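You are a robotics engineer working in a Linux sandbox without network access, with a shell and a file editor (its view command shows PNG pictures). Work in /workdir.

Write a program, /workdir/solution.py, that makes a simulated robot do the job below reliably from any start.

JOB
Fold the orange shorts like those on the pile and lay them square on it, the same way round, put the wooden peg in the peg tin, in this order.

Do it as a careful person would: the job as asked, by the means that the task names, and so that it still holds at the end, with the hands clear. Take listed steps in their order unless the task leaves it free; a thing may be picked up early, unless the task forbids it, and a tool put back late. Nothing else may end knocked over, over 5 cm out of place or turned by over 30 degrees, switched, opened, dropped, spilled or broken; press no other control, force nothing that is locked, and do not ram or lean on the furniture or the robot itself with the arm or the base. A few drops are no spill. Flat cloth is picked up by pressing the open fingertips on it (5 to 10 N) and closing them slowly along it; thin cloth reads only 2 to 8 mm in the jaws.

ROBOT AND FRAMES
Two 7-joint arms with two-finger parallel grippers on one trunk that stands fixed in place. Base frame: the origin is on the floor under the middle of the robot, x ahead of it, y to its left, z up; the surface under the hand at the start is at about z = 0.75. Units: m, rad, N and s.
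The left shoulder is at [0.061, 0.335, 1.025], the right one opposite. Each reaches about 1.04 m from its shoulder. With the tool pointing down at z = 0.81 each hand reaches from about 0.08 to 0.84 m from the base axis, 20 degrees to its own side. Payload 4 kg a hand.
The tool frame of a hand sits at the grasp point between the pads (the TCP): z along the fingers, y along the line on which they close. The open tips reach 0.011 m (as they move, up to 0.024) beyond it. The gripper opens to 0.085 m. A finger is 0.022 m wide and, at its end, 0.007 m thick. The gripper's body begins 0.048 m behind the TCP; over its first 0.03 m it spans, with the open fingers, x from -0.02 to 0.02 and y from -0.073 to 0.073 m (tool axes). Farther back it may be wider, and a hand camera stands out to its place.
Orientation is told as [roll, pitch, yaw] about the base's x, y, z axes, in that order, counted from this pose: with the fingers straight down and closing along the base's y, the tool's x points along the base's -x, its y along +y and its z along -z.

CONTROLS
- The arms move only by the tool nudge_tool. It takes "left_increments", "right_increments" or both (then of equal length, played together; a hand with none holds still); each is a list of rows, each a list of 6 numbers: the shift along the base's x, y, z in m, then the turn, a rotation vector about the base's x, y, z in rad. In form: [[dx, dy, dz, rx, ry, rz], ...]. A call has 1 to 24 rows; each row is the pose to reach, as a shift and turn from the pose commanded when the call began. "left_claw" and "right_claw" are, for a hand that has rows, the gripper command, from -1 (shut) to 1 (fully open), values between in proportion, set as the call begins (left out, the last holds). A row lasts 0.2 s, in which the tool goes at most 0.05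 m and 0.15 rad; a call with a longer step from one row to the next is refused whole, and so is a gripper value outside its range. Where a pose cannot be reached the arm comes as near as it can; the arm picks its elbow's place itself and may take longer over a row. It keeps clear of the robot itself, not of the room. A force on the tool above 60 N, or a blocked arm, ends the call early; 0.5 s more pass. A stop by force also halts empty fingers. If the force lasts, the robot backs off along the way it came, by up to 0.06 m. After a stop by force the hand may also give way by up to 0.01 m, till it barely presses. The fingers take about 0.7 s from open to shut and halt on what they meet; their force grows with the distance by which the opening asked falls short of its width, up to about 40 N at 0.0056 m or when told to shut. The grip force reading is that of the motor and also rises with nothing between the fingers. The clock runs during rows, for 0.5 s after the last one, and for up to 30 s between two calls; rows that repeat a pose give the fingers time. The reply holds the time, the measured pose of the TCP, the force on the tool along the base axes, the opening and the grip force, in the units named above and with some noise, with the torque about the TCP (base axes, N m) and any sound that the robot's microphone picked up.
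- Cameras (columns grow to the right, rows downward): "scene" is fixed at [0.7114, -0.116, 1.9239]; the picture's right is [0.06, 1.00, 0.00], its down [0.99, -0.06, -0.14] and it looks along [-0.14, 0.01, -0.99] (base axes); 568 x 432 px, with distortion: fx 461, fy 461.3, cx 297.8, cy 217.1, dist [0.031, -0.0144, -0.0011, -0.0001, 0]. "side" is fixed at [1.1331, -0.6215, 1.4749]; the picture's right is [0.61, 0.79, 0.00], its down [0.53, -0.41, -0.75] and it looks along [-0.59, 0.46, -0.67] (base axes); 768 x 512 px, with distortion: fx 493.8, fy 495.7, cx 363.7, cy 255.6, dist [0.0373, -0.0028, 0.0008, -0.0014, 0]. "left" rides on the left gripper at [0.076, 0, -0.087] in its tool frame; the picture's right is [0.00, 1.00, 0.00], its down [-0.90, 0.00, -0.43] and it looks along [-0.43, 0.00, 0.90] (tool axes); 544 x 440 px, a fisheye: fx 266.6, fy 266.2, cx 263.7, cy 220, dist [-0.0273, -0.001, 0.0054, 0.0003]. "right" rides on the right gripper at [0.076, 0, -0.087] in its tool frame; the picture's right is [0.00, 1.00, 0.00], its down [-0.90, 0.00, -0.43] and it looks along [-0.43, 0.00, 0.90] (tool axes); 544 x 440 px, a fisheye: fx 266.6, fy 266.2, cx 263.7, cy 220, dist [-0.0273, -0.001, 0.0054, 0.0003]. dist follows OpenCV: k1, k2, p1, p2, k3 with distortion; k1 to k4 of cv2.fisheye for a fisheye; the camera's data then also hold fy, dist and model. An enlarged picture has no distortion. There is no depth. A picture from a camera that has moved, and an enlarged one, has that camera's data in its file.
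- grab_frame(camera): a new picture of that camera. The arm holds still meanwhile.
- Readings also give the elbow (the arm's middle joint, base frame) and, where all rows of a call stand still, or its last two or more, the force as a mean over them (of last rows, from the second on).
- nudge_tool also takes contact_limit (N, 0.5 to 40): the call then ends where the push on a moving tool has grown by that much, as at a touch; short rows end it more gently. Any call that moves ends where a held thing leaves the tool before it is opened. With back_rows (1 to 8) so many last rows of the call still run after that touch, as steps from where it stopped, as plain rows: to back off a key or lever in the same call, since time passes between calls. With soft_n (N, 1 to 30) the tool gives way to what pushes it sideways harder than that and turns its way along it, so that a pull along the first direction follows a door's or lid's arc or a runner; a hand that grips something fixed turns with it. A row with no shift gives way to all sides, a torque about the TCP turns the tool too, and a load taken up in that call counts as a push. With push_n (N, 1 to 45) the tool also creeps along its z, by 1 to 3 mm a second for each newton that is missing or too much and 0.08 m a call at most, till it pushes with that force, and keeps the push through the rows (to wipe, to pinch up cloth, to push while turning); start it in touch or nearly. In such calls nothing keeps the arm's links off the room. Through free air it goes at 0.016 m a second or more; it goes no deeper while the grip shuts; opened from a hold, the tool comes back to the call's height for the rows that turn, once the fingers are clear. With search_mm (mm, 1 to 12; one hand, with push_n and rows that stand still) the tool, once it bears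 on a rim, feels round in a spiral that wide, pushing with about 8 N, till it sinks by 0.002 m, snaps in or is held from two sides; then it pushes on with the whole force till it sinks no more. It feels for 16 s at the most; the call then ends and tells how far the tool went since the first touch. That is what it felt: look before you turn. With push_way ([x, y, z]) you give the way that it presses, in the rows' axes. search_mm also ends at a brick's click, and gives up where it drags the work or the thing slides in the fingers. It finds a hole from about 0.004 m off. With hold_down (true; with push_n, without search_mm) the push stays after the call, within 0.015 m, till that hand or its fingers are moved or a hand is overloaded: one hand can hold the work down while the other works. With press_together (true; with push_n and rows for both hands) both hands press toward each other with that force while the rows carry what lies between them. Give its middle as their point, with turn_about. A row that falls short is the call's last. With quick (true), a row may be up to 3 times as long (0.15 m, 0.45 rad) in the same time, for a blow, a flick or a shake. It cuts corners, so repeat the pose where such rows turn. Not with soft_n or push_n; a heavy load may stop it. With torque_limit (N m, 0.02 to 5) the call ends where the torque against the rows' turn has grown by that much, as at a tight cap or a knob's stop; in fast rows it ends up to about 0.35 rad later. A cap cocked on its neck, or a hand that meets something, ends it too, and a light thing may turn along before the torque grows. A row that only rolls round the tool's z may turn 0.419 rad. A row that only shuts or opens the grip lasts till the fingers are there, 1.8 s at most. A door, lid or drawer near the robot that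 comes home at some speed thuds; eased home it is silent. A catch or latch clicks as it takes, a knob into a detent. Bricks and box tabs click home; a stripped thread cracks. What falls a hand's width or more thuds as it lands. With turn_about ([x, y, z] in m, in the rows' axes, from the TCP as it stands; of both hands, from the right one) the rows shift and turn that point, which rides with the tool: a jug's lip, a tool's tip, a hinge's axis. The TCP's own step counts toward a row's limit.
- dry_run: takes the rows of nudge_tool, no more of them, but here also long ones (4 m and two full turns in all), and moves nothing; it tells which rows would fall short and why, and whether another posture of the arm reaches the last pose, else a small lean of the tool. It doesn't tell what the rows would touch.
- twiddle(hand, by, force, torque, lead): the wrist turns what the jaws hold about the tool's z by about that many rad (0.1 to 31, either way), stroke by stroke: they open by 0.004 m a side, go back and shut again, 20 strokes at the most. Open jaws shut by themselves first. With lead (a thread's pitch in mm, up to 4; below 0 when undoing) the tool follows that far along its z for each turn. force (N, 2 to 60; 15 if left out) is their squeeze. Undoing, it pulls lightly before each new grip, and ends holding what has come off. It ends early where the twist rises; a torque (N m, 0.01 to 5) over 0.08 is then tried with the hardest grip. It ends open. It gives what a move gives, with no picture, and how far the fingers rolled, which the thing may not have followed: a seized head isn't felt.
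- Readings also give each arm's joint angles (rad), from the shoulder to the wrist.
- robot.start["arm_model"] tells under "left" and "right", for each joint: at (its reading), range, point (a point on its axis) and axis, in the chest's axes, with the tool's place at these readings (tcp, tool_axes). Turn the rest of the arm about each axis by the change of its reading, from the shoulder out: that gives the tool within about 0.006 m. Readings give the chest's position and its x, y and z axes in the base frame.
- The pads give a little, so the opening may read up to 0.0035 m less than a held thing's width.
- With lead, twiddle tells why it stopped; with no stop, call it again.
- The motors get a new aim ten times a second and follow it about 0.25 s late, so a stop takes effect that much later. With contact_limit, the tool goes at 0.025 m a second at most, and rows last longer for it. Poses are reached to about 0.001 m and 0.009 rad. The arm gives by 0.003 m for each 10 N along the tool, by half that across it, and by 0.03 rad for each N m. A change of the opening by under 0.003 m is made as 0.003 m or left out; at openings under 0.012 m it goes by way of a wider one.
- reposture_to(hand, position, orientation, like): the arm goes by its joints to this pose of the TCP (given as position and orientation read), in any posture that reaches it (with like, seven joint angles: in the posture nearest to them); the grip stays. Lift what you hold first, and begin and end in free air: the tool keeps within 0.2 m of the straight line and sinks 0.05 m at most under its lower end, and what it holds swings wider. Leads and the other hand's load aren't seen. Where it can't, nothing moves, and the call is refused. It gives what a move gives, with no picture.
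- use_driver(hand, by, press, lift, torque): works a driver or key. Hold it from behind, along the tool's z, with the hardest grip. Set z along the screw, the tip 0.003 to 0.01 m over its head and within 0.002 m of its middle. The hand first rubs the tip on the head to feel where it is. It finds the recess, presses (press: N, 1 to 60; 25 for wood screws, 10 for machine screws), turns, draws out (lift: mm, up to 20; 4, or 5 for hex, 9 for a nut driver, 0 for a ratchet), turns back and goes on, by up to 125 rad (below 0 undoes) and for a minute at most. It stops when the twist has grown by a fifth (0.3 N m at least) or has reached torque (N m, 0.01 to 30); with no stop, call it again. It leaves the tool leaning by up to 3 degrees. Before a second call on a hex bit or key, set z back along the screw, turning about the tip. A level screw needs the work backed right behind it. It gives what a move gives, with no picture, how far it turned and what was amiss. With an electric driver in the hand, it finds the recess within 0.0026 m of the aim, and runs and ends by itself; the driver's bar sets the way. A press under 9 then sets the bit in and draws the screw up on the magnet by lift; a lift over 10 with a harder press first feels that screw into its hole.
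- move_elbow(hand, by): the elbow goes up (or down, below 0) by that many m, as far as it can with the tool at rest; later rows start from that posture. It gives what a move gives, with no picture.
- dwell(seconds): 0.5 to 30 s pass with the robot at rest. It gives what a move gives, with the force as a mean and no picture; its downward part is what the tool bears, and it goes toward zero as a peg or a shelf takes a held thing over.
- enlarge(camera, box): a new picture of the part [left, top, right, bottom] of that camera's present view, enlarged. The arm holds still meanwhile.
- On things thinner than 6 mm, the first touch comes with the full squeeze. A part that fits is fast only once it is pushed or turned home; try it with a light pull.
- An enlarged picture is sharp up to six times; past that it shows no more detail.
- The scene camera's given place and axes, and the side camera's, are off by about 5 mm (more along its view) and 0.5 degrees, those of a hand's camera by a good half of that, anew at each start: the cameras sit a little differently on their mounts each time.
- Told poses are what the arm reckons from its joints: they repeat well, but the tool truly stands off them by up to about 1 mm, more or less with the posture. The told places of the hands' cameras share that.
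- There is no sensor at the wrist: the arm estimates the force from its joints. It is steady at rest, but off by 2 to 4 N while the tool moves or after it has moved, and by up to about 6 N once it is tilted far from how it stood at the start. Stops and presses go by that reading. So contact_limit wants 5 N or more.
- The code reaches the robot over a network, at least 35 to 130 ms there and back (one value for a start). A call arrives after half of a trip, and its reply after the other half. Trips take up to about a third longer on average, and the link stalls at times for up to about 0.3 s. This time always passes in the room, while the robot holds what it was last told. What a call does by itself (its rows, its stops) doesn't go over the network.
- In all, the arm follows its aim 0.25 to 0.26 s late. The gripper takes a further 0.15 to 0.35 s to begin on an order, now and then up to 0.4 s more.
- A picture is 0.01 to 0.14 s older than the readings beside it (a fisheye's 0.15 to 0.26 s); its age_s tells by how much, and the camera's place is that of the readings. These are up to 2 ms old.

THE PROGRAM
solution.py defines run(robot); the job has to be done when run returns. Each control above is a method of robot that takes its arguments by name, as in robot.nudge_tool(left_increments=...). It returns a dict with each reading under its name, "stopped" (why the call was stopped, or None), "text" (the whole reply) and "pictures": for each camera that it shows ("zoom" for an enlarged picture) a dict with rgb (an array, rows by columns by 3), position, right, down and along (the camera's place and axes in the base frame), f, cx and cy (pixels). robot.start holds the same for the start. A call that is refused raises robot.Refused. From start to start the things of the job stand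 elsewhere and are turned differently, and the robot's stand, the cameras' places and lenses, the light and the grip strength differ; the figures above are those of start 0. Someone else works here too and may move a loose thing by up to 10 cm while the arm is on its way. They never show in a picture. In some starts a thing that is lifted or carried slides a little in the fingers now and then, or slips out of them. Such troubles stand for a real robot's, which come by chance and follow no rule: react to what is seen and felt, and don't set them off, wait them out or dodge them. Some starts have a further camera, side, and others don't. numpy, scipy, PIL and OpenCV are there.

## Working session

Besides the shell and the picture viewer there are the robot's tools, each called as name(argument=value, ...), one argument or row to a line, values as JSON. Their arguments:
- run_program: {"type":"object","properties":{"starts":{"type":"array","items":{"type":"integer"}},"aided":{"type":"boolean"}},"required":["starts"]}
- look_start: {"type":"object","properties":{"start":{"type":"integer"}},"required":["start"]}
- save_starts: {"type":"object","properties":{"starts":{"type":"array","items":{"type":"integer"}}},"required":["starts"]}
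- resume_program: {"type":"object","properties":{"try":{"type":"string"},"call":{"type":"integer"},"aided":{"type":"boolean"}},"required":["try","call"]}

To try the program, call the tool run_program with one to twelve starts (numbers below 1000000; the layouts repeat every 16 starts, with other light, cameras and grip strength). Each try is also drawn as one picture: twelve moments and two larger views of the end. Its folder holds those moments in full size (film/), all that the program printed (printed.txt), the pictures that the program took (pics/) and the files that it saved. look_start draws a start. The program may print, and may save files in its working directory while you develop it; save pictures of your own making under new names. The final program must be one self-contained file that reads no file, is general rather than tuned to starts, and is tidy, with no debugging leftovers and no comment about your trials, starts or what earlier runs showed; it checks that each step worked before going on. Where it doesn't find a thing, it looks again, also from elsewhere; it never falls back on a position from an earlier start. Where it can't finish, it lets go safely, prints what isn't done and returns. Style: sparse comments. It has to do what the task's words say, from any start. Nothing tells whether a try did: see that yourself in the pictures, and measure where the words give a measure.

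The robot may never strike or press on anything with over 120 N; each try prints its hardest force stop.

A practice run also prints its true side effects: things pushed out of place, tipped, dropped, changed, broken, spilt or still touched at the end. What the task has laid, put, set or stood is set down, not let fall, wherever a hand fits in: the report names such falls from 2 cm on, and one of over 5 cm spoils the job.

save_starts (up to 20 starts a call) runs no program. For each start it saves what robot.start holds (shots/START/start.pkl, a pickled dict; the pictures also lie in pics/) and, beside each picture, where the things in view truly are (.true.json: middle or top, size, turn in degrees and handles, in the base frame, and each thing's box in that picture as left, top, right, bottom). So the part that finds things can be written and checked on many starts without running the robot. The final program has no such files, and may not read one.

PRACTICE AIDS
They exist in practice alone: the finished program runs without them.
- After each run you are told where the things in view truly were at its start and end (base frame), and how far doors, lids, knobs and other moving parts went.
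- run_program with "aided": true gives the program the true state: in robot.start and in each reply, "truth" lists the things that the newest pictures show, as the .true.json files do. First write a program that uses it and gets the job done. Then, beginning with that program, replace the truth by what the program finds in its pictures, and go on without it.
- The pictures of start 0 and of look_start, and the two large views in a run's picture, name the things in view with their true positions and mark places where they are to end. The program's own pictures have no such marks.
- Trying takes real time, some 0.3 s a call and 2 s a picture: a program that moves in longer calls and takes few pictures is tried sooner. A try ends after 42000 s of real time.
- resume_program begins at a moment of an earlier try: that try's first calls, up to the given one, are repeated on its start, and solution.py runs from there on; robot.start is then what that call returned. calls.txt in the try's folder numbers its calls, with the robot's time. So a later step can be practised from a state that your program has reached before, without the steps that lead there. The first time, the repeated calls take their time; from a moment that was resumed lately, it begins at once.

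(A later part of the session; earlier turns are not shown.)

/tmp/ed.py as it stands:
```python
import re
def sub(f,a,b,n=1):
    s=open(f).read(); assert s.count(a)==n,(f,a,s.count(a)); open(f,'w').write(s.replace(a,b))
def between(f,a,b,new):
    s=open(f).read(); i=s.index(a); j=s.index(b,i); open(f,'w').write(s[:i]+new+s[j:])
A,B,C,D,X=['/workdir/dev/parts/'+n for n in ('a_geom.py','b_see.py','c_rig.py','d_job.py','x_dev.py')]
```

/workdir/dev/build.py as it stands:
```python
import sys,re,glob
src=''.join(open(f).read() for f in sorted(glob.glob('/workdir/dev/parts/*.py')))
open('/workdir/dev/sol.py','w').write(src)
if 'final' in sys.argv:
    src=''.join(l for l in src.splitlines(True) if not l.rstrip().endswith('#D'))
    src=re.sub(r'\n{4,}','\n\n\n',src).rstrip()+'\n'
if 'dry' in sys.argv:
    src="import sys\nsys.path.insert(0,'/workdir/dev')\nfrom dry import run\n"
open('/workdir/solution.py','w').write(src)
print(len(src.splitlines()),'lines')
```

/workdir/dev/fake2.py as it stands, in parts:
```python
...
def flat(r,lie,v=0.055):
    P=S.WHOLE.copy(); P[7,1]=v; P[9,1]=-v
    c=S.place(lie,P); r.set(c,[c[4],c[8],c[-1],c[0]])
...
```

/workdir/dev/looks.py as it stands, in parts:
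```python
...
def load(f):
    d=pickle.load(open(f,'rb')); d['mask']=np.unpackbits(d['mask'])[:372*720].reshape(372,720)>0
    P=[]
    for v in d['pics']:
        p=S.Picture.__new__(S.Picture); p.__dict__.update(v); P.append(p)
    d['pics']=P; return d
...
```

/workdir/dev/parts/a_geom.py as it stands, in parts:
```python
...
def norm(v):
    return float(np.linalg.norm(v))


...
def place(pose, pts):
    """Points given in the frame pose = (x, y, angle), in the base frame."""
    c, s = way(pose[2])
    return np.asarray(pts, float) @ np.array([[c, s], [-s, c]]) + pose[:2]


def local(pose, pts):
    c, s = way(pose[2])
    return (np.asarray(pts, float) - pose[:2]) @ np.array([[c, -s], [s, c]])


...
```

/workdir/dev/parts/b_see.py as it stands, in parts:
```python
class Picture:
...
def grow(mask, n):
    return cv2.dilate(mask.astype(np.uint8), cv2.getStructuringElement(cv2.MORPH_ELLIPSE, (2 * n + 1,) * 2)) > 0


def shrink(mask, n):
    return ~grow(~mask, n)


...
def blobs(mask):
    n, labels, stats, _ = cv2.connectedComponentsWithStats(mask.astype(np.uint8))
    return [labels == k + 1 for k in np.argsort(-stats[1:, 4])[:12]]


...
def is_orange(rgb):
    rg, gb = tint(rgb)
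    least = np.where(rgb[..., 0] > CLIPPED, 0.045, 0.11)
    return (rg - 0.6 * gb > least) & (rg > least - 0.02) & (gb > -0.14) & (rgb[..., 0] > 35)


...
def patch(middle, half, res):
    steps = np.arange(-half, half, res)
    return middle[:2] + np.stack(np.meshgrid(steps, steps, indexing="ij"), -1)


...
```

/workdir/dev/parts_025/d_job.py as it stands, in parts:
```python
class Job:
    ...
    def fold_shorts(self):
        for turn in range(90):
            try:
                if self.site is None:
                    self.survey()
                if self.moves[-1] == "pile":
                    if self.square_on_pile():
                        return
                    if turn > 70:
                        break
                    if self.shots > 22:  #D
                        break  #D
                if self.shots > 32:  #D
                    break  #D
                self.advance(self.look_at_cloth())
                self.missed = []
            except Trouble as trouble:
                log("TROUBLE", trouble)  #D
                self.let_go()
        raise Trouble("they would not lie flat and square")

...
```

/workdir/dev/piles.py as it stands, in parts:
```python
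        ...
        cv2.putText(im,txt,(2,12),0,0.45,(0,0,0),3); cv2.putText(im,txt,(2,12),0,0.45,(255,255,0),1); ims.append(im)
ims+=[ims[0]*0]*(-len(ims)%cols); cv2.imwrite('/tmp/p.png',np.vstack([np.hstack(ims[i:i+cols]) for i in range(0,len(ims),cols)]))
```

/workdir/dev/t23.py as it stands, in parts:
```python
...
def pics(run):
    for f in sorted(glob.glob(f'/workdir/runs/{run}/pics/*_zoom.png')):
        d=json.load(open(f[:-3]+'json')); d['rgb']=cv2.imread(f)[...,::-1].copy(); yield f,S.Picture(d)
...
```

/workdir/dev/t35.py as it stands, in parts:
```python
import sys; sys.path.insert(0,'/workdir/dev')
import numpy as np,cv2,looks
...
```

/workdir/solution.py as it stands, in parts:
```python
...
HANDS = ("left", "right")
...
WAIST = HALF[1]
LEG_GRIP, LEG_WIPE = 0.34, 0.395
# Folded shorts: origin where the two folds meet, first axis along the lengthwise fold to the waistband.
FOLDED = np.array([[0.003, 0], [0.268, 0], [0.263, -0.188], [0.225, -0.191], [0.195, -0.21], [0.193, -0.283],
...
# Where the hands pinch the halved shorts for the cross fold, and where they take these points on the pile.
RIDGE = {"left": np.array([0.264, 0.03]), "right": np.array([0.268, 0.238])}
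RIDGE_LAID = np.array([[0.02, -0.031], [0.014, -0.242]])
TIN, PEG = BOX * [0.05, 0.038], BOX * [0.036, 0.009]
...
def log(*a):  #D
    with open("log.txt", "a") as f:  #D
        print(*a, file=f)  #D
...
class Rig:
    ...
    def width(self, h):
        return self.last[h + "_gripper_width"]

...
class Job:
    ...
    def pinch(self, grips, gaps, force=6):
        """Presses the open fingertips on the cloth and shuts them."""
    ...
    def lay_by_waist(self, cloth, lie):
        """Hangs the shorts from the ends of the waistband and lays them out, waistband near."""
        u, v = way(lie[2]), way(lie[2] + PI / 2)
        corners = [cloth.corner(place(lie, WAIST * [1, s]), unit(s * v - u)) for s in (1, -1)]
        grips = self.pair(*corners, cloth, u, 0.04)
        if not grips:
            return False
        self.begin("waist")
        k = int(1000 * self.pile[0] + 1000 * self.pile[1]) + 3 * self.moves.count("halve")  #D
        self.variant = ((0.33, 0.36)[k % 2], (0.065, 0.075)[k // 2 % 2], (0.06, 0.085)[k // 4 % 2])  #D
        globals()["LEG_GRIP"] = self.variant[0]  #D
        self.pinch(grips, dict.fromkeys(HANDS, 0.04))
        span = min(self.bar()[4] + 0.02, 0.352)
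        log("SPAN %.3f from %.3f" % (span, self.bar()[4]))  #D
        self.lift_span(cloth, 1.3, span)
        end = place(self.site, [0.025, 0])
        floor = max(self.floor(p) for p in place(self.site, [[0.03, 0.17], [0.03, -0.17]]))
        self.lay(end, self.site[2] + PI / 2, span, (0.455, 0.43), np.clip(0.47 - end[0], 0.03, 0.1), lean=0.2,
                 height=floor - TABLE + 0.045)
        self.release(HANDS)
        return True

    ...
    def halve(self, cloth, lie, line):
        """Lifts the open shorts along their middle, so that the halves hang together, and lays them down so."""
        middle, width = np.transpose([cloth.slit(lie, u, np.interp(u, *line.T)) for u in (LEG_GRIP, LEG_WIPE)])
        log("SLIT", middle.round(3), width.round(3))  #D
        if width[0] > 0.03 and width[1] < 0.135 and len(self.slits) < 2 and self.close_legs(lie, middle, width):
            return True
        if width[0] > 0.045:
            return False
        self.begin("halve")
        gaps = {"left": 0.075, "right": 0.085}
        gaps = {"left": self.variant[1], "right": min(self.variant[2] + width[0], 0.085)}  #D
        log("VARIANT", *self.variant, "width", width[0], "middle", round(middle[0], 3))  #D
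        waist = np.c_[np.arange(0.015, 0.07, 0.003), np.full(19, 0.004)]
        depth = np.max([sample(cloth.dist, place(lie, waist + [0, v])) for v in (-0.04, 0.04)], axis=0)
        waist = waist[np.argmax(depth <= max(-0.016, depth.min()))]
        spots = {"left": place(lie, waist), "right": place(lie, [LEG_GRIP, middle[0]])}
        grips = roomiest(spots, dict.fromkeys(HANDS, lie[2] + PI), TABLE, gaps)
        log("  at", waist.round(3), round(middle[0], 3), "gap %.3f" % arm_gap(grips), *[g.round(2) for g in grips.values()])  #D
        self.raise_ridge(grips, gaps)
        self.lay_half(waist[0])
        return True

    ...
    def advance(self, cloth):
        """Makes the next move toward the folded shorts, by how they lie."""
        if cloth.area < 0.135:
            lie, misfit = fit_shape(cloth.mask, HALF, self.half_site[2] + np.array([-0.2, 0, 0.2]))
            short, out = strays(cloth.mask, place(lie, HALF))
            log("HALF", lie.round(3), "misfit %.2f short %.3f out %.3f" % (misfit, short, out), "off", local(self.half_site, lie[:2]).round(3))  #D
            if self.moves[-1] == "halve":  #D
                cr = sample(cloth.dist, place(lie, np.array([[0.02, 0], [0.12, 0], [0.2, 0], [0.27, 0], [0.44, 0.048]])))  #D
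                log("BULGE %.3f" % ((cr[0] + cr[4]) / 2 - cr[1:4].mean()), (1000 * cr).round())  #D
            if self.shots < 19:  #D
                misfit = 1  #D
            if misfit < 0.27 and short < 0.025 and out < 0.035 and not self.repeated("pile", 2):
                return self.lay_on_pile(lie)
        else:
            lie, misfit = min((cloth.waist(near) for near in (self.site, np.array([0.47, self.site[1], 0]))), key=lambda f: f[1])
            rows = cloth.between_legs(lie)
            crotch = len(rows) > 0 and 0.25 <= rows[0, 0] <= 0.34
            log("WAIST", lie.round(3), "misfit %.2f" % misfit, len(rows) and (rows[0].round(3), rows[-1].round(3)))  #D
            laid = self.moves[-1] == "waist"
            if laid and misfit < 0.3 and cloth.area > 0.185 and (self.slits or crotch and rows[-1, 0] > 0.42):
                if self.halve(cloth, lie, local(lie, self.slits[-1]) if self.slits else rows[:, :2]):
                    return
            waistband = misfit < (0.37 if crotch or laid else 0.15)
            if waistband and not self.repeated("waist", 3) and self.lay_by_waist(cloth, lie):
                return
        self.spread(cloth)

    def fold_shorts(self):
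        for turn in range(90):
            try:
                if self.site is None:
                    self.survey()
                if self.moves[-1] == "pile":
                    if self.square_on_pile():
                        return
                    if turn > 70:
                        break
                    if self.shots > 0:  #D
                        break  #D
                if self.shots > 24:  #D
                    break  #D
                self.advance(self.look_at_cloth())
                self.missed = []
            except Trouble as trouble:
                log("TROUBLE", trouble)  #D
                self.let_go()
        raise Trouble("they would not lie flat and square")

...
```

View /tmp/s.png

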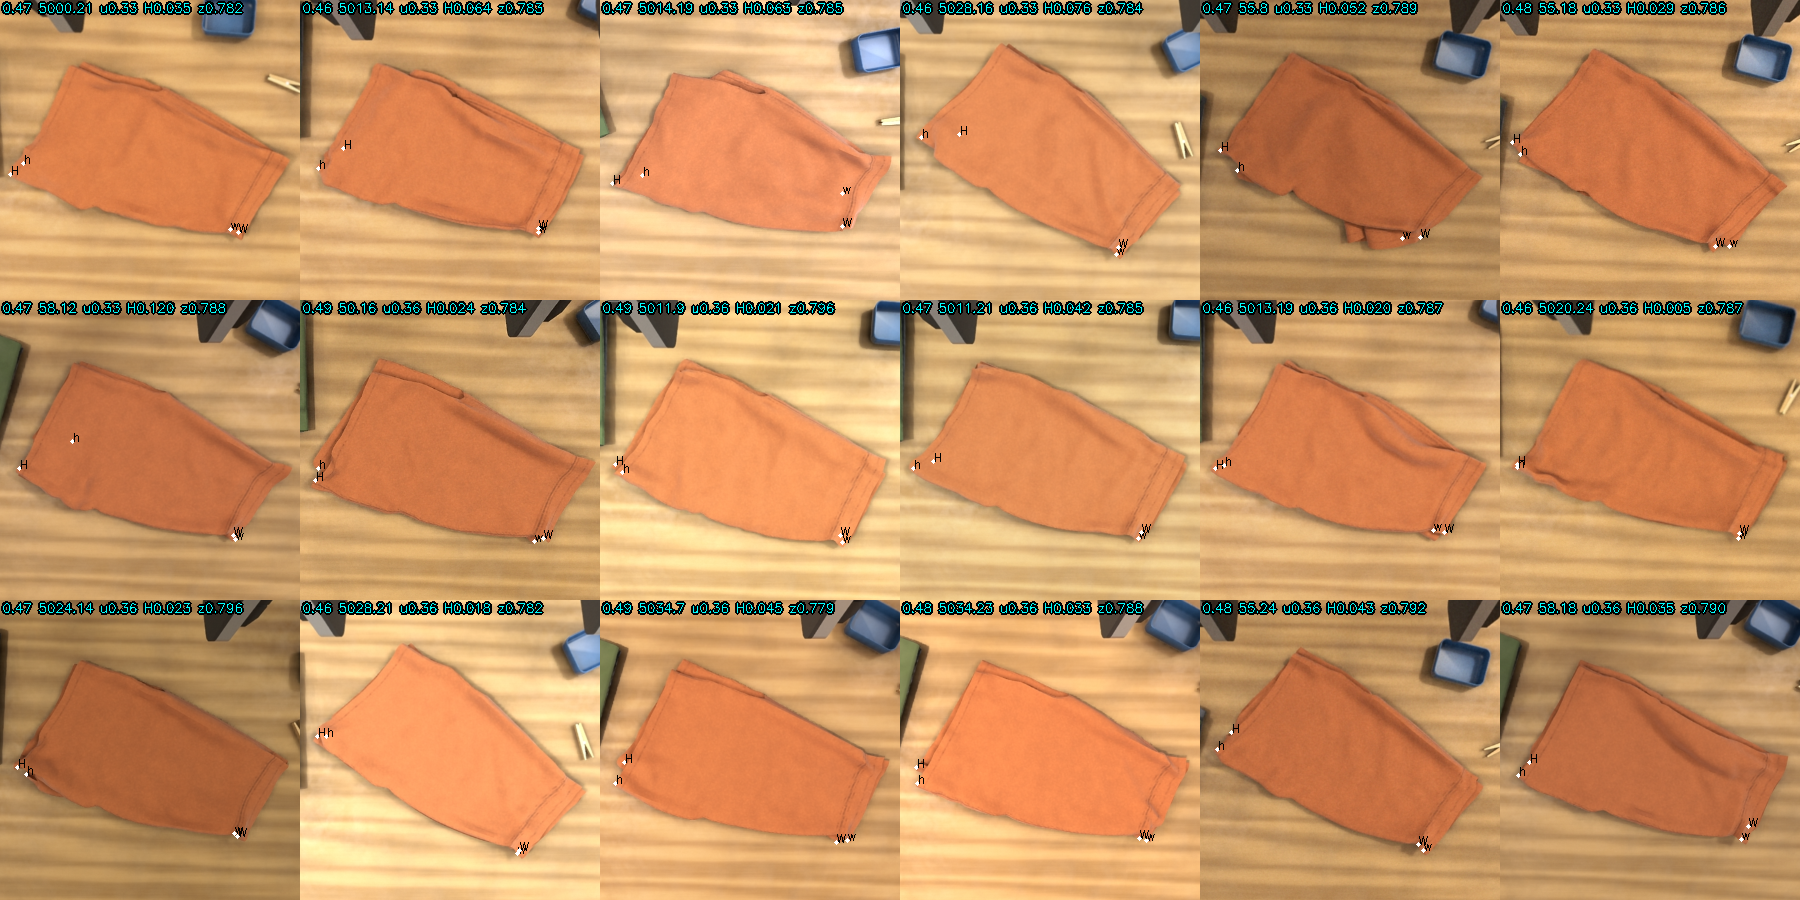

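```bash
cd /workdir; python3 - <<'EOF'
import cv2,glob,numpy as np
d='runs/032_start5028/pics/'
fs=sorted(glob.glob(d+'*_zoom.png')); 
import json
ims=[cv2.imread(fs[0])]
for f in fs[-8:]:
    j=json.load(open(f[:-3]+'json'))
    if j['position'][1]<0: ims.append(cv2.imread(f))
ims=[cv2.resize(i,(560,int(560*i.shape[0]/i.shape[1]))) for i in ims[:1]+ims[-2:]]
h=max(i.shape[0] for i in ims); cv2.imwrite('/tmp/s.png',np.hstack([np.pad(i,((0,h-i.shape[0]),(0,0),(0,0))) for i in ims]))
EOF
```

```text
(no output)
```

View /tmp/s.png

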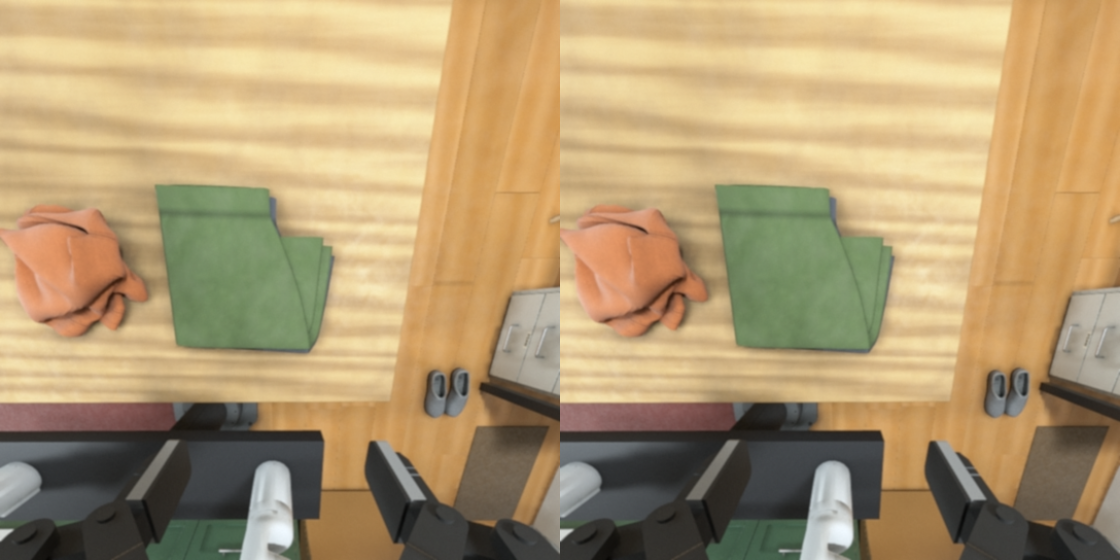

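```bash
cd /workdir; ls runs/032_start5028/pics | wc -l; ls runs/032_start5028/pics | tail -3; ls runs/032_start5028/film; python3 - <<'EOF'
import sys; sys.path.insert(0,'/tmp')
from ed import *
sub(A,"LEG_GRIP, LEG_WIPE = 0.34, 0.395\n","LEG_GRIP, LEG_WIPE = 0.36, 0.395\n")
sub(A,'''np.array([0.264, 0.03]), "right": np.array([0.268, 0.238])''','''np.array([0.261, 0.03]), "right": np.array([0.264, 0.238])''')
sub(A,"[0.014, -0.242]","[0.016, -0.242]")
between(D,'''        gaps = {"left": 0.075, "right": 0.085}
''','''        waist = np.c_[np.arange(0.015''','''        gaps = {"left": 0.07, "right": min(0.06 + width[0], 0.085)}
        log("VARIANT", LEG_GRIP, 0.07, 0.06, "width", width[0], "middle", round(middle[0], 3))  #D
''')
between(D,'''        k = int(1000 * self.pile[0]''','''        self.pinch(grips, dict.fromkeys(HANDS, 0.04))''','')
sub(D,'''            if self.shots < 19:  #D
                misfit = 1  #D
''','')
sub(D,"if self.shots > 0:  #D","if self.shots > 22:  #D")
sub(D,"if self.shots > 24:  #D","if self.shots > 32:  #D")
EOF
python3 dev/build.py; timeout 500 python3 dev/fake2.py 0 7 2>&1 | cut -c1-400; python3 dev/build.py final; python3 -m pyflakes solution.py 2>/dev/null; awk 'length>130' solution.py | wc -l; grep -n "#" solution.py; grep -n -E "log\(|pickle|time\.|truth|open\(|imwrite|shots" solution.py
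```

```text
216
386_zoom.png
387_zoom.json
387_zoom.png
00_0s.png
01_26s.png
02_71s.png
03_99s.png
04_126s.png
05_165s.png
06_233s.png
07_294s.png
08_372s.png
09_459s.png
10_638s.png
11_730s.png
1284 lines
0 clock 201 cpu 8 SITE [ 0.325 -0.     0.   ] cost 0.00015 | SITE2 [ 0.615  0.26  -2.094] cost 0.00000 | strip | strip | ends | ends | waist | wipe | halve | pile
7 clock 204 cpu 8 SITE [0.37  0.06  0.087] cost 0.00468 | SITE2 [ 0.63   0.44  -2.269] cost 0.00016 | strip | strip | ends | ends | waist | wipe | halve | pile
1220 lines
0
22:# The flat shorts: u runs from the waistband to the hems, v across; one half is waist, hip, hem, inseam, crotch.
28:# Folded shorts: origin where the two folds meet, first axis along the lengthwise fold to the waistband.
34:# Where the hands pinch the halved shorts for the cross fold, and where they take these points on the pile.
658:    # Looking
783:    # Taking and leaving cloth
949:    # Spreading
1035:    # Folding
1168:    # The peg
290:    light = np.log(cv2.GaussianBlur(rgb.astype(np.float32), (0, 0), 0.6) + 4)
475:    a, b = (np.log(rgb[..., 1].astype(np.float32) + 10) for rgb in (a, b))
489:    light = np.log(rgb[..., 1].astype(np.float32) + 10)
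```

run_program(
  starts=[100,101,102,103,104,105,106,107,108,109,110,113],
)

```text
start 100: the program ran to its end; ended at 459 s after 225 calls; force stops 0; side effects: none; picture: runs/033_start100/film.png
truly, at the start (base frame, m): orange walking shorts middle [0.537, 0.026, 0.782], its own corners (two of the hem, then the upper outer ends) [[0.592, 0.006, 0.751], [0.575, 0.135, 0.751], [0.457, 0.147, 0.752], [0.441, -0.004, 0.753]], the middle of its top edge [0.512, 0.103, 0.752], 18% lying open; wooden peg middle [0.572, 0.423, 0.755], turned -163.0 degrees; peg tin top [0.39, 0.439, 0.754], turned -64.0 degrees; peg tin middle [0.39, 0.439, 0.765], turned -64.0 degrees; folded shorts middle [0.535, -0.295, 0.774], turned -91.0 degrees
truly, at the end (base frame, m): orange walking shorts middle [0.522, -0.28, 0.793], its own corners (two of the hem, then the upper outer ends) [[0.612, -0.429, 0.786], [0.577, -0.447, 0.787], [0.663, -0.336, 0.804], [0.667, -0.344, 0.792]], the middle of its top edge [0.668, -0.158, 0.788], 30% lying open; wooden peg middle [0.389, 0.436, 0.759], turned 117.0 degrees; peg tin top [0.39, 0.439, 0.754], turned -64.0 degrees; peg tin middle [0.39, 0.439, 0.765], turned -64.0 degrees; folded shorts middle [0.535, -0.295, 0.774], turned -91.0 degrees

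start 101: the program ran to its end; ended at 277 s after 135 calls; force stops 0; side effects: none; picture: runs/033_start101/film.png
truly, at the start (base frame, m): orange walking shorts middle [0.757, -0.33, 0.778], its own corners (two of the hem, then the upper outer ends) [[0.79, -0.357, 0.751], [0.794, -0.264, 0.751], [0.81, -0.252, 0.794], [0.816, -0.381, 0.76]], the middle of its top edge [0.776, -0.249, 0.801], 22% lying open; wooden peg middle [0.541, 0.503, 0.755], turned -130.0 degrees; peg tin top [0.299, 0.424, 0.754], turned -113.0 degrees; folded shorts middle [0.428, -0.333, 0.774], turned -91.0 degrees; folded shorts middle [0.409, -0.345, 0.758], turned -94.0 degrees; peg tin middle [0.299, 0.424, 0.765], turned -113.0 degrees
truly, at the end (base frame, m): orange walking shorts middle [0.414, -0.318, 0.792], its own corners (two of the hem, then the upper outer ends) [[0.49, -0.474, 0.797], [0.465, -0.486, 0.783], [0.549, -0.382, 0.797], [0.544, -0.391, 0.783]], the middle of its top edge [0.563, -0.209, 0.787], 29% lying open; wooden peg middle [0.301, 0.422, 0.759], turned -114.0 degrees; peg tin top [0.299, 0.424, 0.754], turned -113.0 degrees; peg tin middle [0.299, 0.424, 0.765], turned -113.0 degrees; folded shorts middle [0.428, -0.333, 0.774], turned -91.0 degrees; folded shorts middle [0.409, -0.345, 0.758], turned -94.0 degrees

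start 102: the program ran to its end; ended at 457 s after 223 calls; force stops 0; side effects: none; picture: runs/033_start102/film.png
truly, at the start (base frame, m): orange walking shorts middle [0.537, -0.124, 0.782], its own corners (two of the hem, then the upper outer ends) [[0.592, -0.144, 0.751], [0.575, -0.015, 0.751], [0.457, -0.003, 0.752], [0.441, -0.154, 0.753]], the middle of its top edge [0.512, -0.047, 0.752], 18% lying open; wooden peg middle [0.587, 0.269, 0.755], turned -84.0 degrees; peg tin top [0.45, 0.227, 0.754], turned -80.0 degrees; peg tin middle [0.45, 0.227, 0.765], turned -80.0 degrees
truly, at the end (base frame, m): orange walking shorts middle [0.513, -0.482, 0.793], its own corners (two of the hem, then the upper outer ends) [[0.637, -0.613, 0.783], [0.649, -0.583, 0.796], [0.667, -0.465, 0.789], [0.66, -0.478, 0.802]], the middle of its top edge [0.596, -0.311, 0.814], 30% lying open; wooden peg middle [0.451, 0.229, 0.759], turned -81.0 degrees; peg tin top [0.45, 0.227, 0.754], turned -80.0 degrees; peg tin middle [0.45, 0.227, 0.765], turned -80.0 degrees; folded shorts middle [0.535, -0.498, 0.774], turned -71.0 degrees; folded shorts middle [0.517, -0.504, 0.758], turned -74.0 degrees

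start 103: the program ran to its end; ended at 328 s after 151 calls; force stops 0; side effects: none; picture: runs/033_start103/film.png
truly, at the start (base frame, m): orange walking shorts middle [0.523, 0.103, 0.782], its own corners (two of the hem, then the upper outer ends) [[0.468, 0.124, 0.751], [0.485, -0.005, 0.751], [0.603, -0.017, 0.752], [0.619, 0.134, 0.753]], the middle of its top edge [0.548, 0.026, 0.752], 18% lying open; wooden peg middle [0.578, 0.468, 0.755], turned 113.0 degrees; peg tin top [0.415, 0.381, 0.754], turned -104.0 degrees; peg tin middle [0.415, 0.381, 0.765], turned -104.0 degrees
truly, at the end (base frame, m): orange walking shorts middle [0.594, -0.289, 0.793], its own corners (two of the hem, then the upper outer ends) [[0.61, -0.42, 0.786], [0.646, -0.454, 0.78], [0.729, -0.366, 0.779], [0.718, -0.355, 0.819]], the middle of its top edge [0.757, -0.179, 0.797], 30% lying open; wooden peg middle [0.415, 0.377, 0.759], turned -106.0 degrees; peg tin top [0.415, 0.381, 0.754], turned -104.0 degrees; peg tin middle [0.415, 0.381, 0.765], turned -104.0 degrees

start 104: the program ran to its end; ended at 466 s after 223 calls; force stops 0; side effects: none; picture: runs/033_start104/film.png
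truly, at the start (base frame, m): orange walking shorts middle [0.473, -0.047, 0.782], its own corners (two of the hem, then the upper outer ends) [[0.418, -0.026, 0.751], [0.435, -0.155, 0.751], [0.553, -0.167, 0.752], [0.569, -0.016, 0.753]], the middle of its top edge [0.498, -0.124, 0.752], 18% lying open; wooden peg middle [0.449, 0.346, 0.755], turned -137.0 degrees; peg tin top [0.337, 0.234, 0.754], turned -95.0 degrees; peg tin middle [0.337, 0.234, 0.765], turned -95.0 degrees; folded shorts middle [0.527, -0.39, 0.774], turned -87.0 degrees; folded shorts middle [0.51, -0.403, 0.758], turned -89.0 degrees
truly, at the end (base frame, m): orange walking shorts middle [0.519, -0.373, 0.792], its own corners (two of the hem, then the upper outer ends) [[0.603, -0.527, 0.79], [0.59, -0.544, 0.792], [0.655, -0.426, 0.8], [0.67, -0.402, 0.785]], the middle of its top edge [0.653, -0.236, 0.804], 30% lying open; wooden peg middle [0.338, 0.231, 0.759], turned 84.0 degrees; peg tin top [0.337, 0.234, 0.754], turned -95.0 degrees; peg tin middle [0.337, 0.234, 0.765], turned -95.0 degrees; folded shorts middle [0.527, -0.39, 0.774], turned -87.0 degrees; folded shorts middle [0.51, -0.403, 0.758], turned -89.0 degrees

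start 105: the program ran to its end; ended at 962 s after 450 calls; force stops 0; side effects: none; picture: runs/033_start105/film.png
truly, at the start (base frame, m): orange walking shorts middle [0.473, 0.003, 0.782], its own corners (two of the hem, then the upper outer ends) [[0.418, 0.024, 0.751], [0.435, -0.105, 0.751], [0.553, -0.117, 0.752], [0.569, 0.034, 0.753]], the middle of its top edge [0.498, -0.074, 0.752], 18% lying open; wooden peg middle [0.519, 0.359, 0.755], turned 131.0 degrees; peg tin top [0.301, 0.343, 0.754], turned -91.0 degrees; peg tin middle [0.301, 0.343, 0.765], turned -91.0 degrees
truly, at the end (base frame, m): orange walking shorts middle [0.49, -0.399, 0.794], its own corners (two of the hem, then the upper outer ends) [[0.611, -0.52, 0.783], [0.591, -0.541, 0.784], [0.634, -0.422, 0.81], [0.63, -0.403, 0.806]], the middle of its top edge [0.594, -0.253, 0.795], 29% lying open; wooden peg middle [0.299, 0.344, 0.759], turned -90.0 degrees; peg tin top [0.301, 0.343, 0.754], turned -91.0 degrees; peg tin middle [0.301, 0.343, 0.765], turned -91.0 degrees; folded shorts middle [0.507, -0.411, 0.774], turned -77.0 degrees; folded shorts middle [0.493, -0.42, 0.758], turned -79.0 degrees

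start 106: the program ran to its end; ended at 487 s after 239 calls; force stops 0; side effects: none; picture: runs/033_start106/film.png
truly, at the start (base frame, m): orange walking shorts middle [0.487, -0.123, 0.782], its own corners (two of the hem, then the upper outer ends) [[0.542, -0.144, 0.751], [0.525, -0.015, 0.751], [0.407, -0.003, 0.752], [0.391, -0.154, 0.753]], the middle of its top edge [0.462, -0.046, 0.752], 18% lying open; wooden peg middle [0.48, 0.279, 0.755], turned 61.0 degrees; peg tin top [0.346, 0.193, 0.754], turned -119.0 degrees; peg tin middle [0.346, 0.193, 0.765], turned -119.0 degrees
truly, at the end (base frame, m): orange walking shorts middle [0.461, -0.478, 0.792], its own corners (two of the hem, then the upper outer ends) [[0.485, -0.637, 0.783], [0.488, -0.653, 0.78], [0.582, -0.576, 0.781], [0.574, -0.564, 0.796]], the middle of its top edge [0.643, -0.399, 0.804], 30% lying open; wooden peg middle [0.346, 0.192, 0.759], turned 59.0 degrees; peg tin top [0.346, 0.193, 0.754], turned -119.0 degrees; peg tin middle [0.346, 0.193, 0.765], turned -119.0 degrees; folded shorts middle [0.471, -0.492, 0.774], turned -106.0 degrees; folded shorts middle [0.459, -0.488, 0.758], turned -109.0 degrees

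start 107: the program ran to its end; ended at 669 s after 314 calls; force stops 0; side effects: none; picture: runs/033_start107/film.png
truly, at the start (base frame, m): orange walking shorts middle [0.764, -0.509, 0.778], its own corners (two of the hem, then the upper outer ends) [[0.802, -0.53, 0.751], [0.791, -0.438, 0.751], [0.805, -0.424, 0.794], [0.831, -0.55, 0.76]], the middle of its top edge [0.771, -0.426, 0.801], 22% lying open; wooden peg middle [0.521, 0.243, 0.755], turned -81.0 degrees; peg tin top [0.362, 0.274, 0.754], turned 89.0 degrees; folded shorts middle [0.432, -0.52, 0.774], turned -86.0 degrees; peg tin middle [0.362, 0.274, 0.765], turned 89.0 degrees; folded shorts middle [0.414, -0.533, 0.758], turned -89.0 degrees
truly, at the end (base frame, m): orange walking shorts middle [0.414, -0.495, 0.793], its own corners (two of the hem, then the upper outer ends) [[0.511, -0.627, 0.798], [0.486, -0.656, 0.792], [0.564, -0.529, 0.807], [0.566, -0.536, 0.795]], the middle of its top edge [0.55, -0.356, 0.798], 30% lying open; wooden peg middle [0.361, 0.276, 0.759], turned -90.0 degrees; peg tin top [0.362, 0.274, 0.754], turned 89.0 degrees; peg tin middle [0.362, 0.274, 0.765], turned 89.0 degrees; folded shorts middle [0.431, -0.52, 0.774], turned -86.0 degrees; folded shorts middle [0.414, -0.533, 0.758], turned -89.0 degrees

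start 108: the program ran to its end; ended at 1928 s after 904 calls; force stops 0; side effects: none; picture: runs/033_start108/film.png
truly, at the start (base frame, m): orange walking shorts middle [0.797, -0.472, 0.778], its own corners (two of the hem, then the upper outer ends) [[0.832, -0.498, 0.751], [0.832, -0.405, 0.751], [0.847, -0.392, 0.794], [0.859, -0.52, 0.76]], the middle of its top edge [0.813, -0.39, 0.801], 22% lying open; wooden peg middle [0.495, 0.282, 0.755], turned -28.0 degrees; peg tin top [0.353, 0.233, 0.754], turned -104.0 degrees; folded shorts middle [0.483, -0.467, 0.774], turned -89.0 degrees; folded shorts middle [0.464, -0.481, 0.758], turned -92.0 degrees; peg tin middle [0.353, 0.233, 0.765], turned -104.0 degrees
truly, at the end (base frame, m): orange walking shorts middle [0.467, -0.447, 0.794], its own corners (two of the hem, then the upper outer ends) [[0.536, -0.62, 0.787], [0.544, -0.607, 0.793], [0.614, -0.474, 0.788], [0.601, -0.495, 0.816]], the middle of its top edge [0.608, -0.34, 0.795], 30% lying open; wooden peg middle [0.353, 0.238, 0.759], turned -104.0 degrees; peg tin top [0.353, 0.233, 0.754], turned -104.0 degrees; peg tin middle [0.353, 0.233, 0.765], turned -104.0 degrees; folded shorts middle [0.475, -0.465, 0.774], turned -90.0 degrees; folded shorts middle [0.464, -0.481, 0.758], turned -92.0 degrees

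start 109: the program ran to its end; ended at 330 s after 163 calls; force stops 0; side effects: none; picture: runs/033_start109/film.png
truly, at the start (base frame, m): orange walking shorts middle [0.753, -0.376, 0.778], its own corners (two of the hem, then the upper outer ends) [[0.791, -0.398, 0.751], [0.781, -0.305, 0.751], [0.795, -0.291, 0.794], [0.82, -0.418, 0.76]], the middle of its top edge [0.761, -0.293, 0.801], 22% lying open; wooden peg middle [0.446, 0.311, 0.755], turned -61.0 degrees; peg tin top [0.316, 0.369, 0.754], turned -88.0 degrees; peg tin middle [0.316, 0.369, 0.765], turned -88.0 degrees; folded shorts middle [0.429, -0.438, 0.774], turned -85.0 degrees; folded shorts middle [0.412, -0.45, 0.758], turned -87.0 degrees
truly, at the end (base frame, m): orange walking shorts middle [0.414, -0.429, 0.793], its own corners (two of the hem, then the upper outer ends) [[0.495, -0.587, 0.789], [0.464, -0.546, 0.784], [0.558, -0.471, 0.801], [0.57, -0.458, 0.786]], the middle of its top edge [0.548, -0.284, 0.791], 30% lying open; wooden peg middle [0.316, 0.363, 0.759], turned 93.0 degrees; peg tin top [0.316, 0.369, 0.754], turned -88.0 degrees; peg tin middle [0.316, 0.369, 0.765], turned -88.0 degrees; folded shorts middle [0.429, -0.438, 0.774], turned -85.0 degrees; folded shorts middle [0.412, -0.45, 0.758], turned -87.0 degrees

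start 110: the program ran to its end; ended at 697 s after 337 calls; force stops 0; side effects: none; picture: runs/033_start110/film.png
truly, at the start (base frame, m): orange walking shorts middle [0.759, -0.374, 0.778], its own corners (two of the hem, then the upper outer ends) [[0.796, -0.397, 0.751], [0.789, -0.304, 0.751], [0.803, -0.29, 0.794], [0.824, -0.417, 0.76]], the middle of its top edge [0.769, -0.291, 0.801], 22% lying open; wooden peg middle [0.491, 0.356, 0.755], turned -163.0 degrees; peg tin top [0.312, 0.376, 0.754], turned -109.0 degrees; folded shorts middle [0.431, -0.447, 0.774], turned -88.0 degrees; folded shorts middle [0.412, -0.461, 0.758], turned -91.0 degrees; peg tin middle [0.312, 0.376, 0.765], turned -109.0 degrees
truly, at the end (base frame, m): orange walking shorts middle [0.416, -0.435, 0.793], its own corners (two of the hem, then the upper outer ends) [[0.488, -0.588, 0.79], [0.513, -0.565, 0.787], [0.562, -0.494, 0.797], [0.555, -0.475, 0.805]], the middle of its top edge [0.557, -0.302, 0.792], 30% lying open; wooden peg middle [0.31, 0.376, 0.759], turned -110.0 degrees; peg tin top [0.312, 0.376, 0.754], turned -109.0 degrees; peg tin middle [0.312, 0.376, 0.765], turned -109.0 degrees; folded shorts middle [0.431, -0.447, 0.774], turned -88.0 degrees; folded shorts middle [0.412, -0.461, 0.758], turned -91.0 degrees

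start 113: the program ran to its end; ended at 718 s after 356 calls; force stops 0; side effects: none; picture: runs/033_start113/film.png
truly, at the start (base frame, m): orange walking shorts middle [0.473, 0.053, 0.782], its own corners (two of the hem, then the upper outer ends) [[0.418, 0.074, 0.751], [0.435, -0.055, 0.751], [0.553, -0.067, 0.752], [0.569, 0.084, 0.753]], the middle of its top edge [0.498, -0.024, 0.752], 18% lying open; wooden peg middle [0.506, 0.394, 0.755], turned 15.0 degrees; peg tin top [0.344, 0.449, 0.754], turned -73.0 degrees; peg tin middle [0.344, 0.449, 0.765], turned -73.0 degrees; folded shorts middle [0.492, -0.346, 0.774], turned -70.0 degrees
truly, at the end (base frame, m): orange walking shorts middle [0.472, -0.336, 0.792], its own corners (two of the hem, then the upper outer ends) [[0.588, -0.484, 0.789], [0.597, -0.456, 0.799], [0.631, -0.337, 0.783], [0.61, -0.325, 0.802]], the middle of its top edge [0.559, -0.167, 0.79], 30% lying open; wooden peg middle [0.346, 0.447, 0.759], turned 108.0 degrees; peg tin top [0.344, 0.449, 0.754], turned -73.0 degrees; peg tin middle [0.344, 0.449, 0.765], turned -73.0 degrees; folded shorts middle [0.492, -0.346, 0.774], turned -70.0 degrees; folded shorts middle [0.473, -0.352, 0.758], turned -73.0 degrees
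```

```bash
cd /workdir; cat runs/033_start*/printed.txt | head; python3 - <<'EOF'
import json,glob
for f in glob.glob('shots/7/pics/*.true.json')+glob.glob('shots/5031/pics/*.true.json')+glob.glob('shots/5015/pics/*.true.json')+glob.glob('shots/5047/pics/*.true.json'):
    for t in json.load(open(f))['things']:
        if t['name']=='folded shorts': print(f,t)
EOF
cat > dev/final_check.py <<'EOF'
import sys,glob,json; sys.path.insert(0,'/workdir/dev')
import numpy as np,cv2,sol as S
np.set_printoptions(linewidth=200,suppress=True)
def pic(f):
    j=json.load(open(f[:-3]+'json')); j['rgb']=cv2.imread(f)[...,::-1].copy(); return S.Picture(j)
def check(run,mid,yaw,corners):
    fs=sorted(glob.glob(f'/workdir/runs/{run}/pics/*_zoom.png'),key=lambda f:int(f.split('/')[-1].split('_')[0]))
    P=[p for p in map(pic,fs[-14:]) if p.p[1]<0.06 and p.p[2]<1.3 and np.linalg.norm(p.p[:2]-mid)<0.3 and p.f[0]>450][-2:]
    fr=np.r_[mid,np.radians(yaw+90)]; half=np.array([0.139,0.1585])
    uv=S.patch(np.zeros(2),0.21,0.001); xy=S.place(fr,uv); V=[p.flat(xy,0.787) for p in P]
    m=np.all([S.is_orange(r)|~v for r,v in V],0)&np.any([v for r,v in V],0); m=S.blobs(S.grow(S.shrink(m,2),2))[0]; Q=uv[m]
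    b=np.r_[-half-Q.min(0),Q.max(0)-half]; c=S.local(fr,np.array(corners))
    print(run,len(P),'beyond true box near,hem,far,crease',(1000*b).round(),'size diff',(1000*(np.ptp(Q,axis=0)-2*half)).round(),'true corners beyond %.0f'%(1000*(np.abs(c)-half).max()),'waist mid',(1000*(c[4]-half)).round())
    im=np.ascontiguousarray(np.where(V[0][1][...,None],V[0][0],V[1][0])[...,::-1]); px=lambda q:(int(q[1]*1000+210),int(q[0]*1000+210))
    cv2.rectangle(im,px(-half),px(half),(255,255,255),1)
    for n,q in zip('HhWwn',c): cv2.circle(im,px(q),3,(255,255,255),-1); cv2.putText(im,n,px(q),0,0.5,(0,0,0),1)
    cv2.putText(im,run,(3,16),0,0.6,(255,255,0),2); return im
def sheet(D):
    ims=[check(r,np.array(m),y,c) for r,m,y,c in D]; ims+=[ims[0]*0]*(-len(ims)%4)
    cv2.imwrite('/tmp/p.png',np.vstack([np.hstack(ims[i:i+4]) for i in range(0,len(ims),4)]))
EOF
cat > /tmp/c33.py <<'EOF'
import sys; sys.path.insert(0,'/workdir/dev')
from final_check import *
m7=S.place(np.array([0.496,-0.131,-0.158]),[0.139,-0.1585])
sheet([('033_start100',(0.535,-0.295),-91,[[0.612,-0.429],[0.577,-0.447],[0.663,-0.336],[0.667,-0.344],[0.668,-0.158]]),
('033_start101',(0.428,-0.333),-91,[[0.49,-0.474],[0.465,-0.486],[0.549,-0.382],[0.544,-0.391],[0.563,-0.209]]),
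('033_start102',(0.535,-0.498),-71,[[0.637,-0.613],[0.649,-0.583],[0.667,-0.465],[0.66,-0.478],[0.596,-0.311]]),
('033_start103',m7,-99,[[0.61,-0.42],[0.646,-0.454],[0.729,-0.366],[0.718,-0.355],[0.757,-0.179]]),
('033_start104',(0.527,-0.39),-87,[[0.603,-0.527],[0.59,-0.544],[0.655,-0.426],[0.67,-0.402],[0.653,-0.236]]),
('033_start105',(0.507,-0.411),-77,[[0.611,-0.52],[0.591,-0.541],[0.634,-0.422],[0.63,-0.403],[0.594,-0.253]]),
('033_start106',(0.471,-0.492),-106,[[0.485,-0.637],[0.488,-0.653],[0.582,-0.576],[0.574,-0.564],[0.643,-0.399]]),
('033_start107',(0.431,-0.52),-86,[[0.511,-0.627],[0.486,-0.656],[0.564,-0.529],[0.566,-0.536],[0.55,-0.356]]),
('033_start108',(0.475,-0.465),-90,[[0.536,-0.62],[0.544,-0.607],[0.614,-0.474],[0.601,-0.495],[0.608,-0.34]]),
('033_start109',(0.429,-0.438),-85,[[0.495,-0.587],[0.464,-0.546],[0.558,-0.471],[0.57,-0.458],[0.548,-0.284]]),
('033_start110',(0.431,-0.447),-88,[[0.488,-0.588],[0.513,-0.565],[0.562,-0.494],[0.555,-0.475],[0.557,-0.302]]),
('033_start113',(0.492,-0.346),-70,[[0.588,-0.484],[0.597,-0.456],[0.631,-0.337],[0.61,-0.325],[0.559,-0.167]])])
EOF
python3 /tmp/c33.py
```

```text
033_start100 1 beyond true box near,hem,far,crease [ 19.  -6.  -8. -12.] size diff [ 11. -18.] true corners beyond -6 waist mid [ -8. -19.]Traceback (most recent call last):
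  File "/tmp/c33.py", line 4, in <module>
    sheet([('033_start100',(0.535,-0.295),-91,[[0.612,-0.429],[0.577,-0.447],[0.663,-0.336],[0.667,-0.344],[0.668,-0.158]]),
    ~~~~~^^^^^^^^^^^^^^^^^^^^^^^^^^^^^^^^^^^^^^^^^^^^^^^^^^^^^^^^^^^^^^^^^^^^^^^^^^^^^^^^^^^^^^^^^^^^^^^^^^^^^^^^^^^^^^^^^^^
    ('033_start101',(0.428,-0.333),-91,[[0.49,-0.474],[0.465,-0.486],[0.549,-0.382],[0.544,-0.391],[0.563,-0.209]]),
    ^^^^^^^^^^^^^^^^^^^^^^^^^^^^^^^^^^^^^^^^^^^^^^^^^^^^^^^^^^^^^^^^^^^^^^^^^^^^^^^^^^^^^^^^^^^^^^^^^^^^^^^^^^^^^^^^
    ...<8 lines>...
    ('033_start110',(0.431,-0.447),-88,[[0.488,-0.588],[0.513,-0.565],[0.562,-0.494],[0.555,-0.475],[0.557,-0.302]]),
    ^^^^^^^^^^^^^^^^^^^^^^^^^^^^^^^^^^^^^^^^^^^^^^^^^^^^^^^^^^^^^^^^^^^^^^^^^^^^^^^^^^^^^^^^^^^^^^^^^^^^^^^^^^^^^^^^^
    ('033_start113',(0.492,-0.346),-70,[[0.588,-0.484],[0.597,-0.456],[0.631,-0.337],[0.61,-0.325],[0.559,-0.167]])])
    ^^^^^^^^^^^^^^^^^^^^^^^^^^^^^^^^^^^^^^^^^^^^^^^^^^^^^^^^^^^^^^^^^^^^^^^^^^^^^^^^^^^^^^^^^^^^^^^^^^^^^^^^^^^^^^^^^
  File "/workdir/dev/final_check.py", line 19, in sheet
    ims=[check(r,np.array(m),y,c) for r,m,y,c in D]; ims+=[ims[0]*0]*(-len(ims)%4)
         ~~~~~^^^^^^^^^^^^^^^^^^^
  File "/workdir/dev/final_check.py", line 14, in check
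    im=np.ascontiguousarray(np.where(V[0][1][...,None],V[0][0],V[1][0])[...,::-1]); px=lambda q:(int(q[1]*1000+210),int(q[0]*1000+210))
                                                               ~^^^
IndexError: list index out of range
```

View /tmp/p.png

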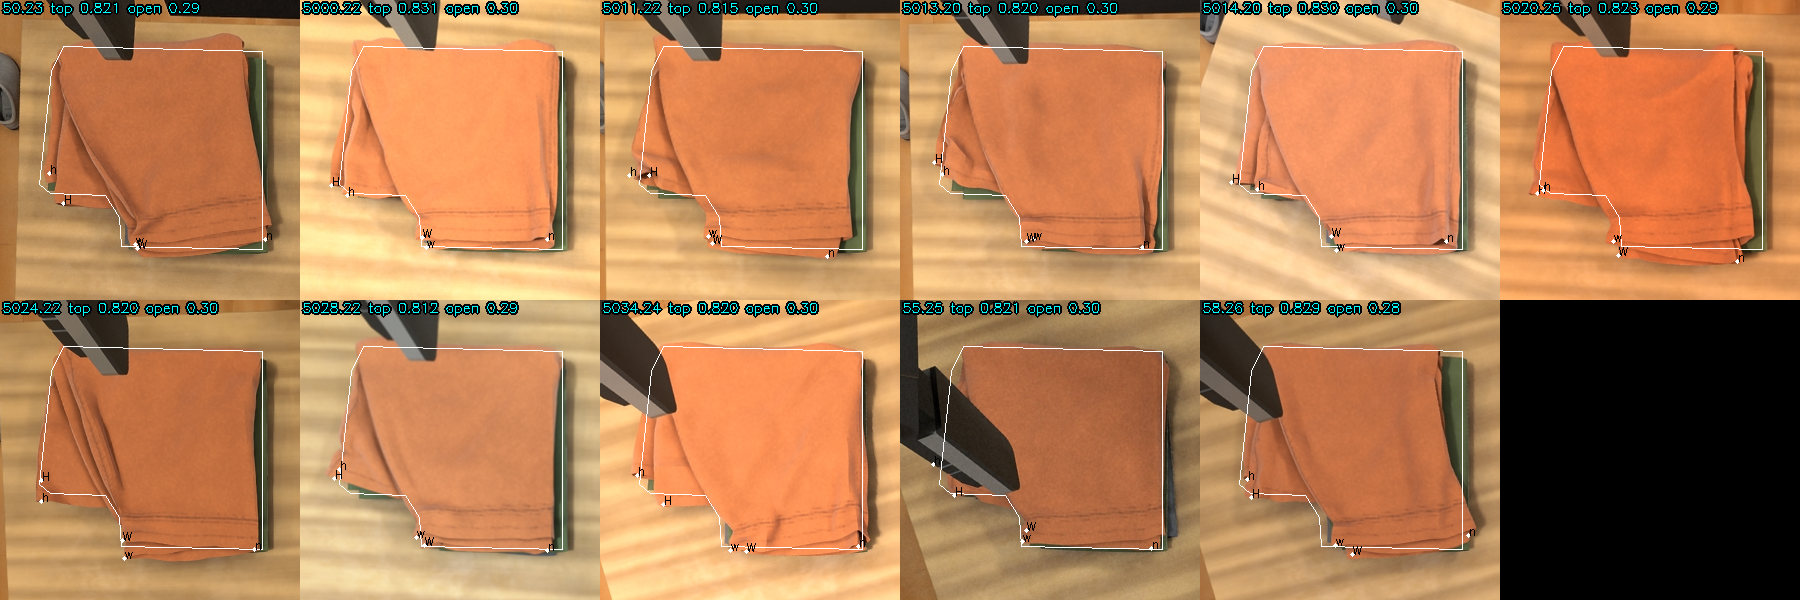

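```bash
cd /workdir; python3 - <<'EOF'
import glob,json,numpy as np
for s in (100,108,103):
    fs=sorted(glob.glob(f'runs/033_start{s}/pics/*_zoom.json'),key=lambda f:int(f.split('/')[-1].split('_')[0]))
    print(s,len(fs))
    for f in fs[-13:]:
        j=json.load(open(f)); print('  ',f.split('/')[-1],np.round(j['position'],2),round(j['f']),np.round(j['along'],2))
EOF
```

```text
100 72
   214_zoom.json [ 0.58 -0.1   1.36] 409 [-0.17  0.   -0.98]
   228_zoom.json [0.58 0.18 1.36] 242 [-0.17 -0.   -0.98]
   229_zoom.json [ 0.58 -0.1   1.36] 242 [-0.18 -0.   -0.98]
   230_zoom.json [0.58 0.18 1.36] 460 [-0.17 -0.   -0.98]
   231_zoom.json [ 0.58 -0.1   1.36] 462 [-0.18 -0.   -0.98]
   233_zoom.json [ 0.55 -0.34  1.25] 242 [-0.34  0.   -0.94]
   246_zoom.json [ 0.68 -0.14  1.25] 488 [-0.34 -0.   -0.94]
   249_zoom.json [ 0.4  -0.45  1.25] 369 [-0.34 -0.   -0.94]
   251_zoom.json [0.39 0.44 1.1 ] 242 [-0.34  0.   -0.94]
   252_zoom.json [0.39 0.44 1.1 ] 894 [-0.34  0.   -0.94]
   254_zoom.json [0.57 0.42 1.15] 447 [-0.34  0.   -0.94]
   263_zoom.json [0.39 0.44 1.1 ] 242 [-0.34 -0.   -0.94]
   264_zoom.json [0.39 0.44 1.1 ] 891 [-0.34 -0.   -0.94]
108 270
   923_zoom.json [ 0.58 -0.16  1.36] 497 [-0.17 -0.   -0.99]
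   935_zoom.json [0.58 0.12 1.36] 242 [-0.17 -0.   -0.99]
   936_zoom.json [ 0.58 -0.16  1.36] 242 [-0.17 -0.   -0.99]
   937_zoom.json [0.58 0.12 1.36] 456 [-0.17 -0.   -0.99]
   938_zoom.json [ 0.58 -0.16  1.36] 462 [-0.17 -0.   -0.99]
   940_zoom.json [ 0.5  -0.51  1.25] 242 [-0.35  0.   -0.94]
   952_zoom.json [ 0.62 -0.31  1.25] 486 [-0.34  0.   -0.94]
   954_zoom.json [ 0.34 -0.62  1.25] 369 [-0.34 -0.   -0.94]
   956_zoom.json [0.35 0.23 1.1 ] 242 [-0.34 -0.   -0.94]
   957_zoom.json [0.35 0.23 1.1 ] 890 [-0.34 -0.   -0.94]
   959_zoom.json [0.49 0.28 1.15] 449 [-0.33 -0.   -0.94]
   969_zoom.json [0.35 0.23 1.1 ] 242 [-0.34 -0.01 -0.94]
   970_zoom.json [0.35 0.23 1.1 ] 893 [-0.34 -0.01 -0.94]
103 49
   127_zoom.json [ 0.58 -0.11  1.36] 438 [-0.17 -0.   -0.98]
   145_zoom.json [0.58 0.16 1.36] 242 [-0.18  0.   -0.98]
   146_zoom.json [ 0.58 -0.12  1.36] 242 [-0.18  0.   -0.98]
   147_zoom.json [0.58 0.16 1.36] 470 [-0.18  0.   -0.98]
   148_zoom.json [ 0.58 -0.12  1.36] 473 [-0.18  0.   -0.98]
   150_zoom.json [ 0.61 -0.34  1.25] 242 [-0.34 -0.01 -0.94]
   164_zoom.json [ 0.74 -0.17  1.26] 472 [-0.18  0.04 -0.98]
   166_zoom.json [ 0.44 -0.43  1.25] 345 [-0.34  0.   -0.94]
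   168_zoom.json [0.42 0.38 1.1 ] 242 [-0.33  0.01 -0.94]
   169_zoom.json [0.42 0.38 1.1 ] 890 [-0.33  0.01 -0.94]
   172_zoom.json [0.58 0.47 1.15] 445 [-0.35 -0.01 -0.94]
   182_zoom.json [0.42 0.38 1.1 ] 242 [-0.34  0.   -0.94]
   183_zoom.json [0.42 0.38 1.1 ] 898 [-0.34  0.   -0.94]
```

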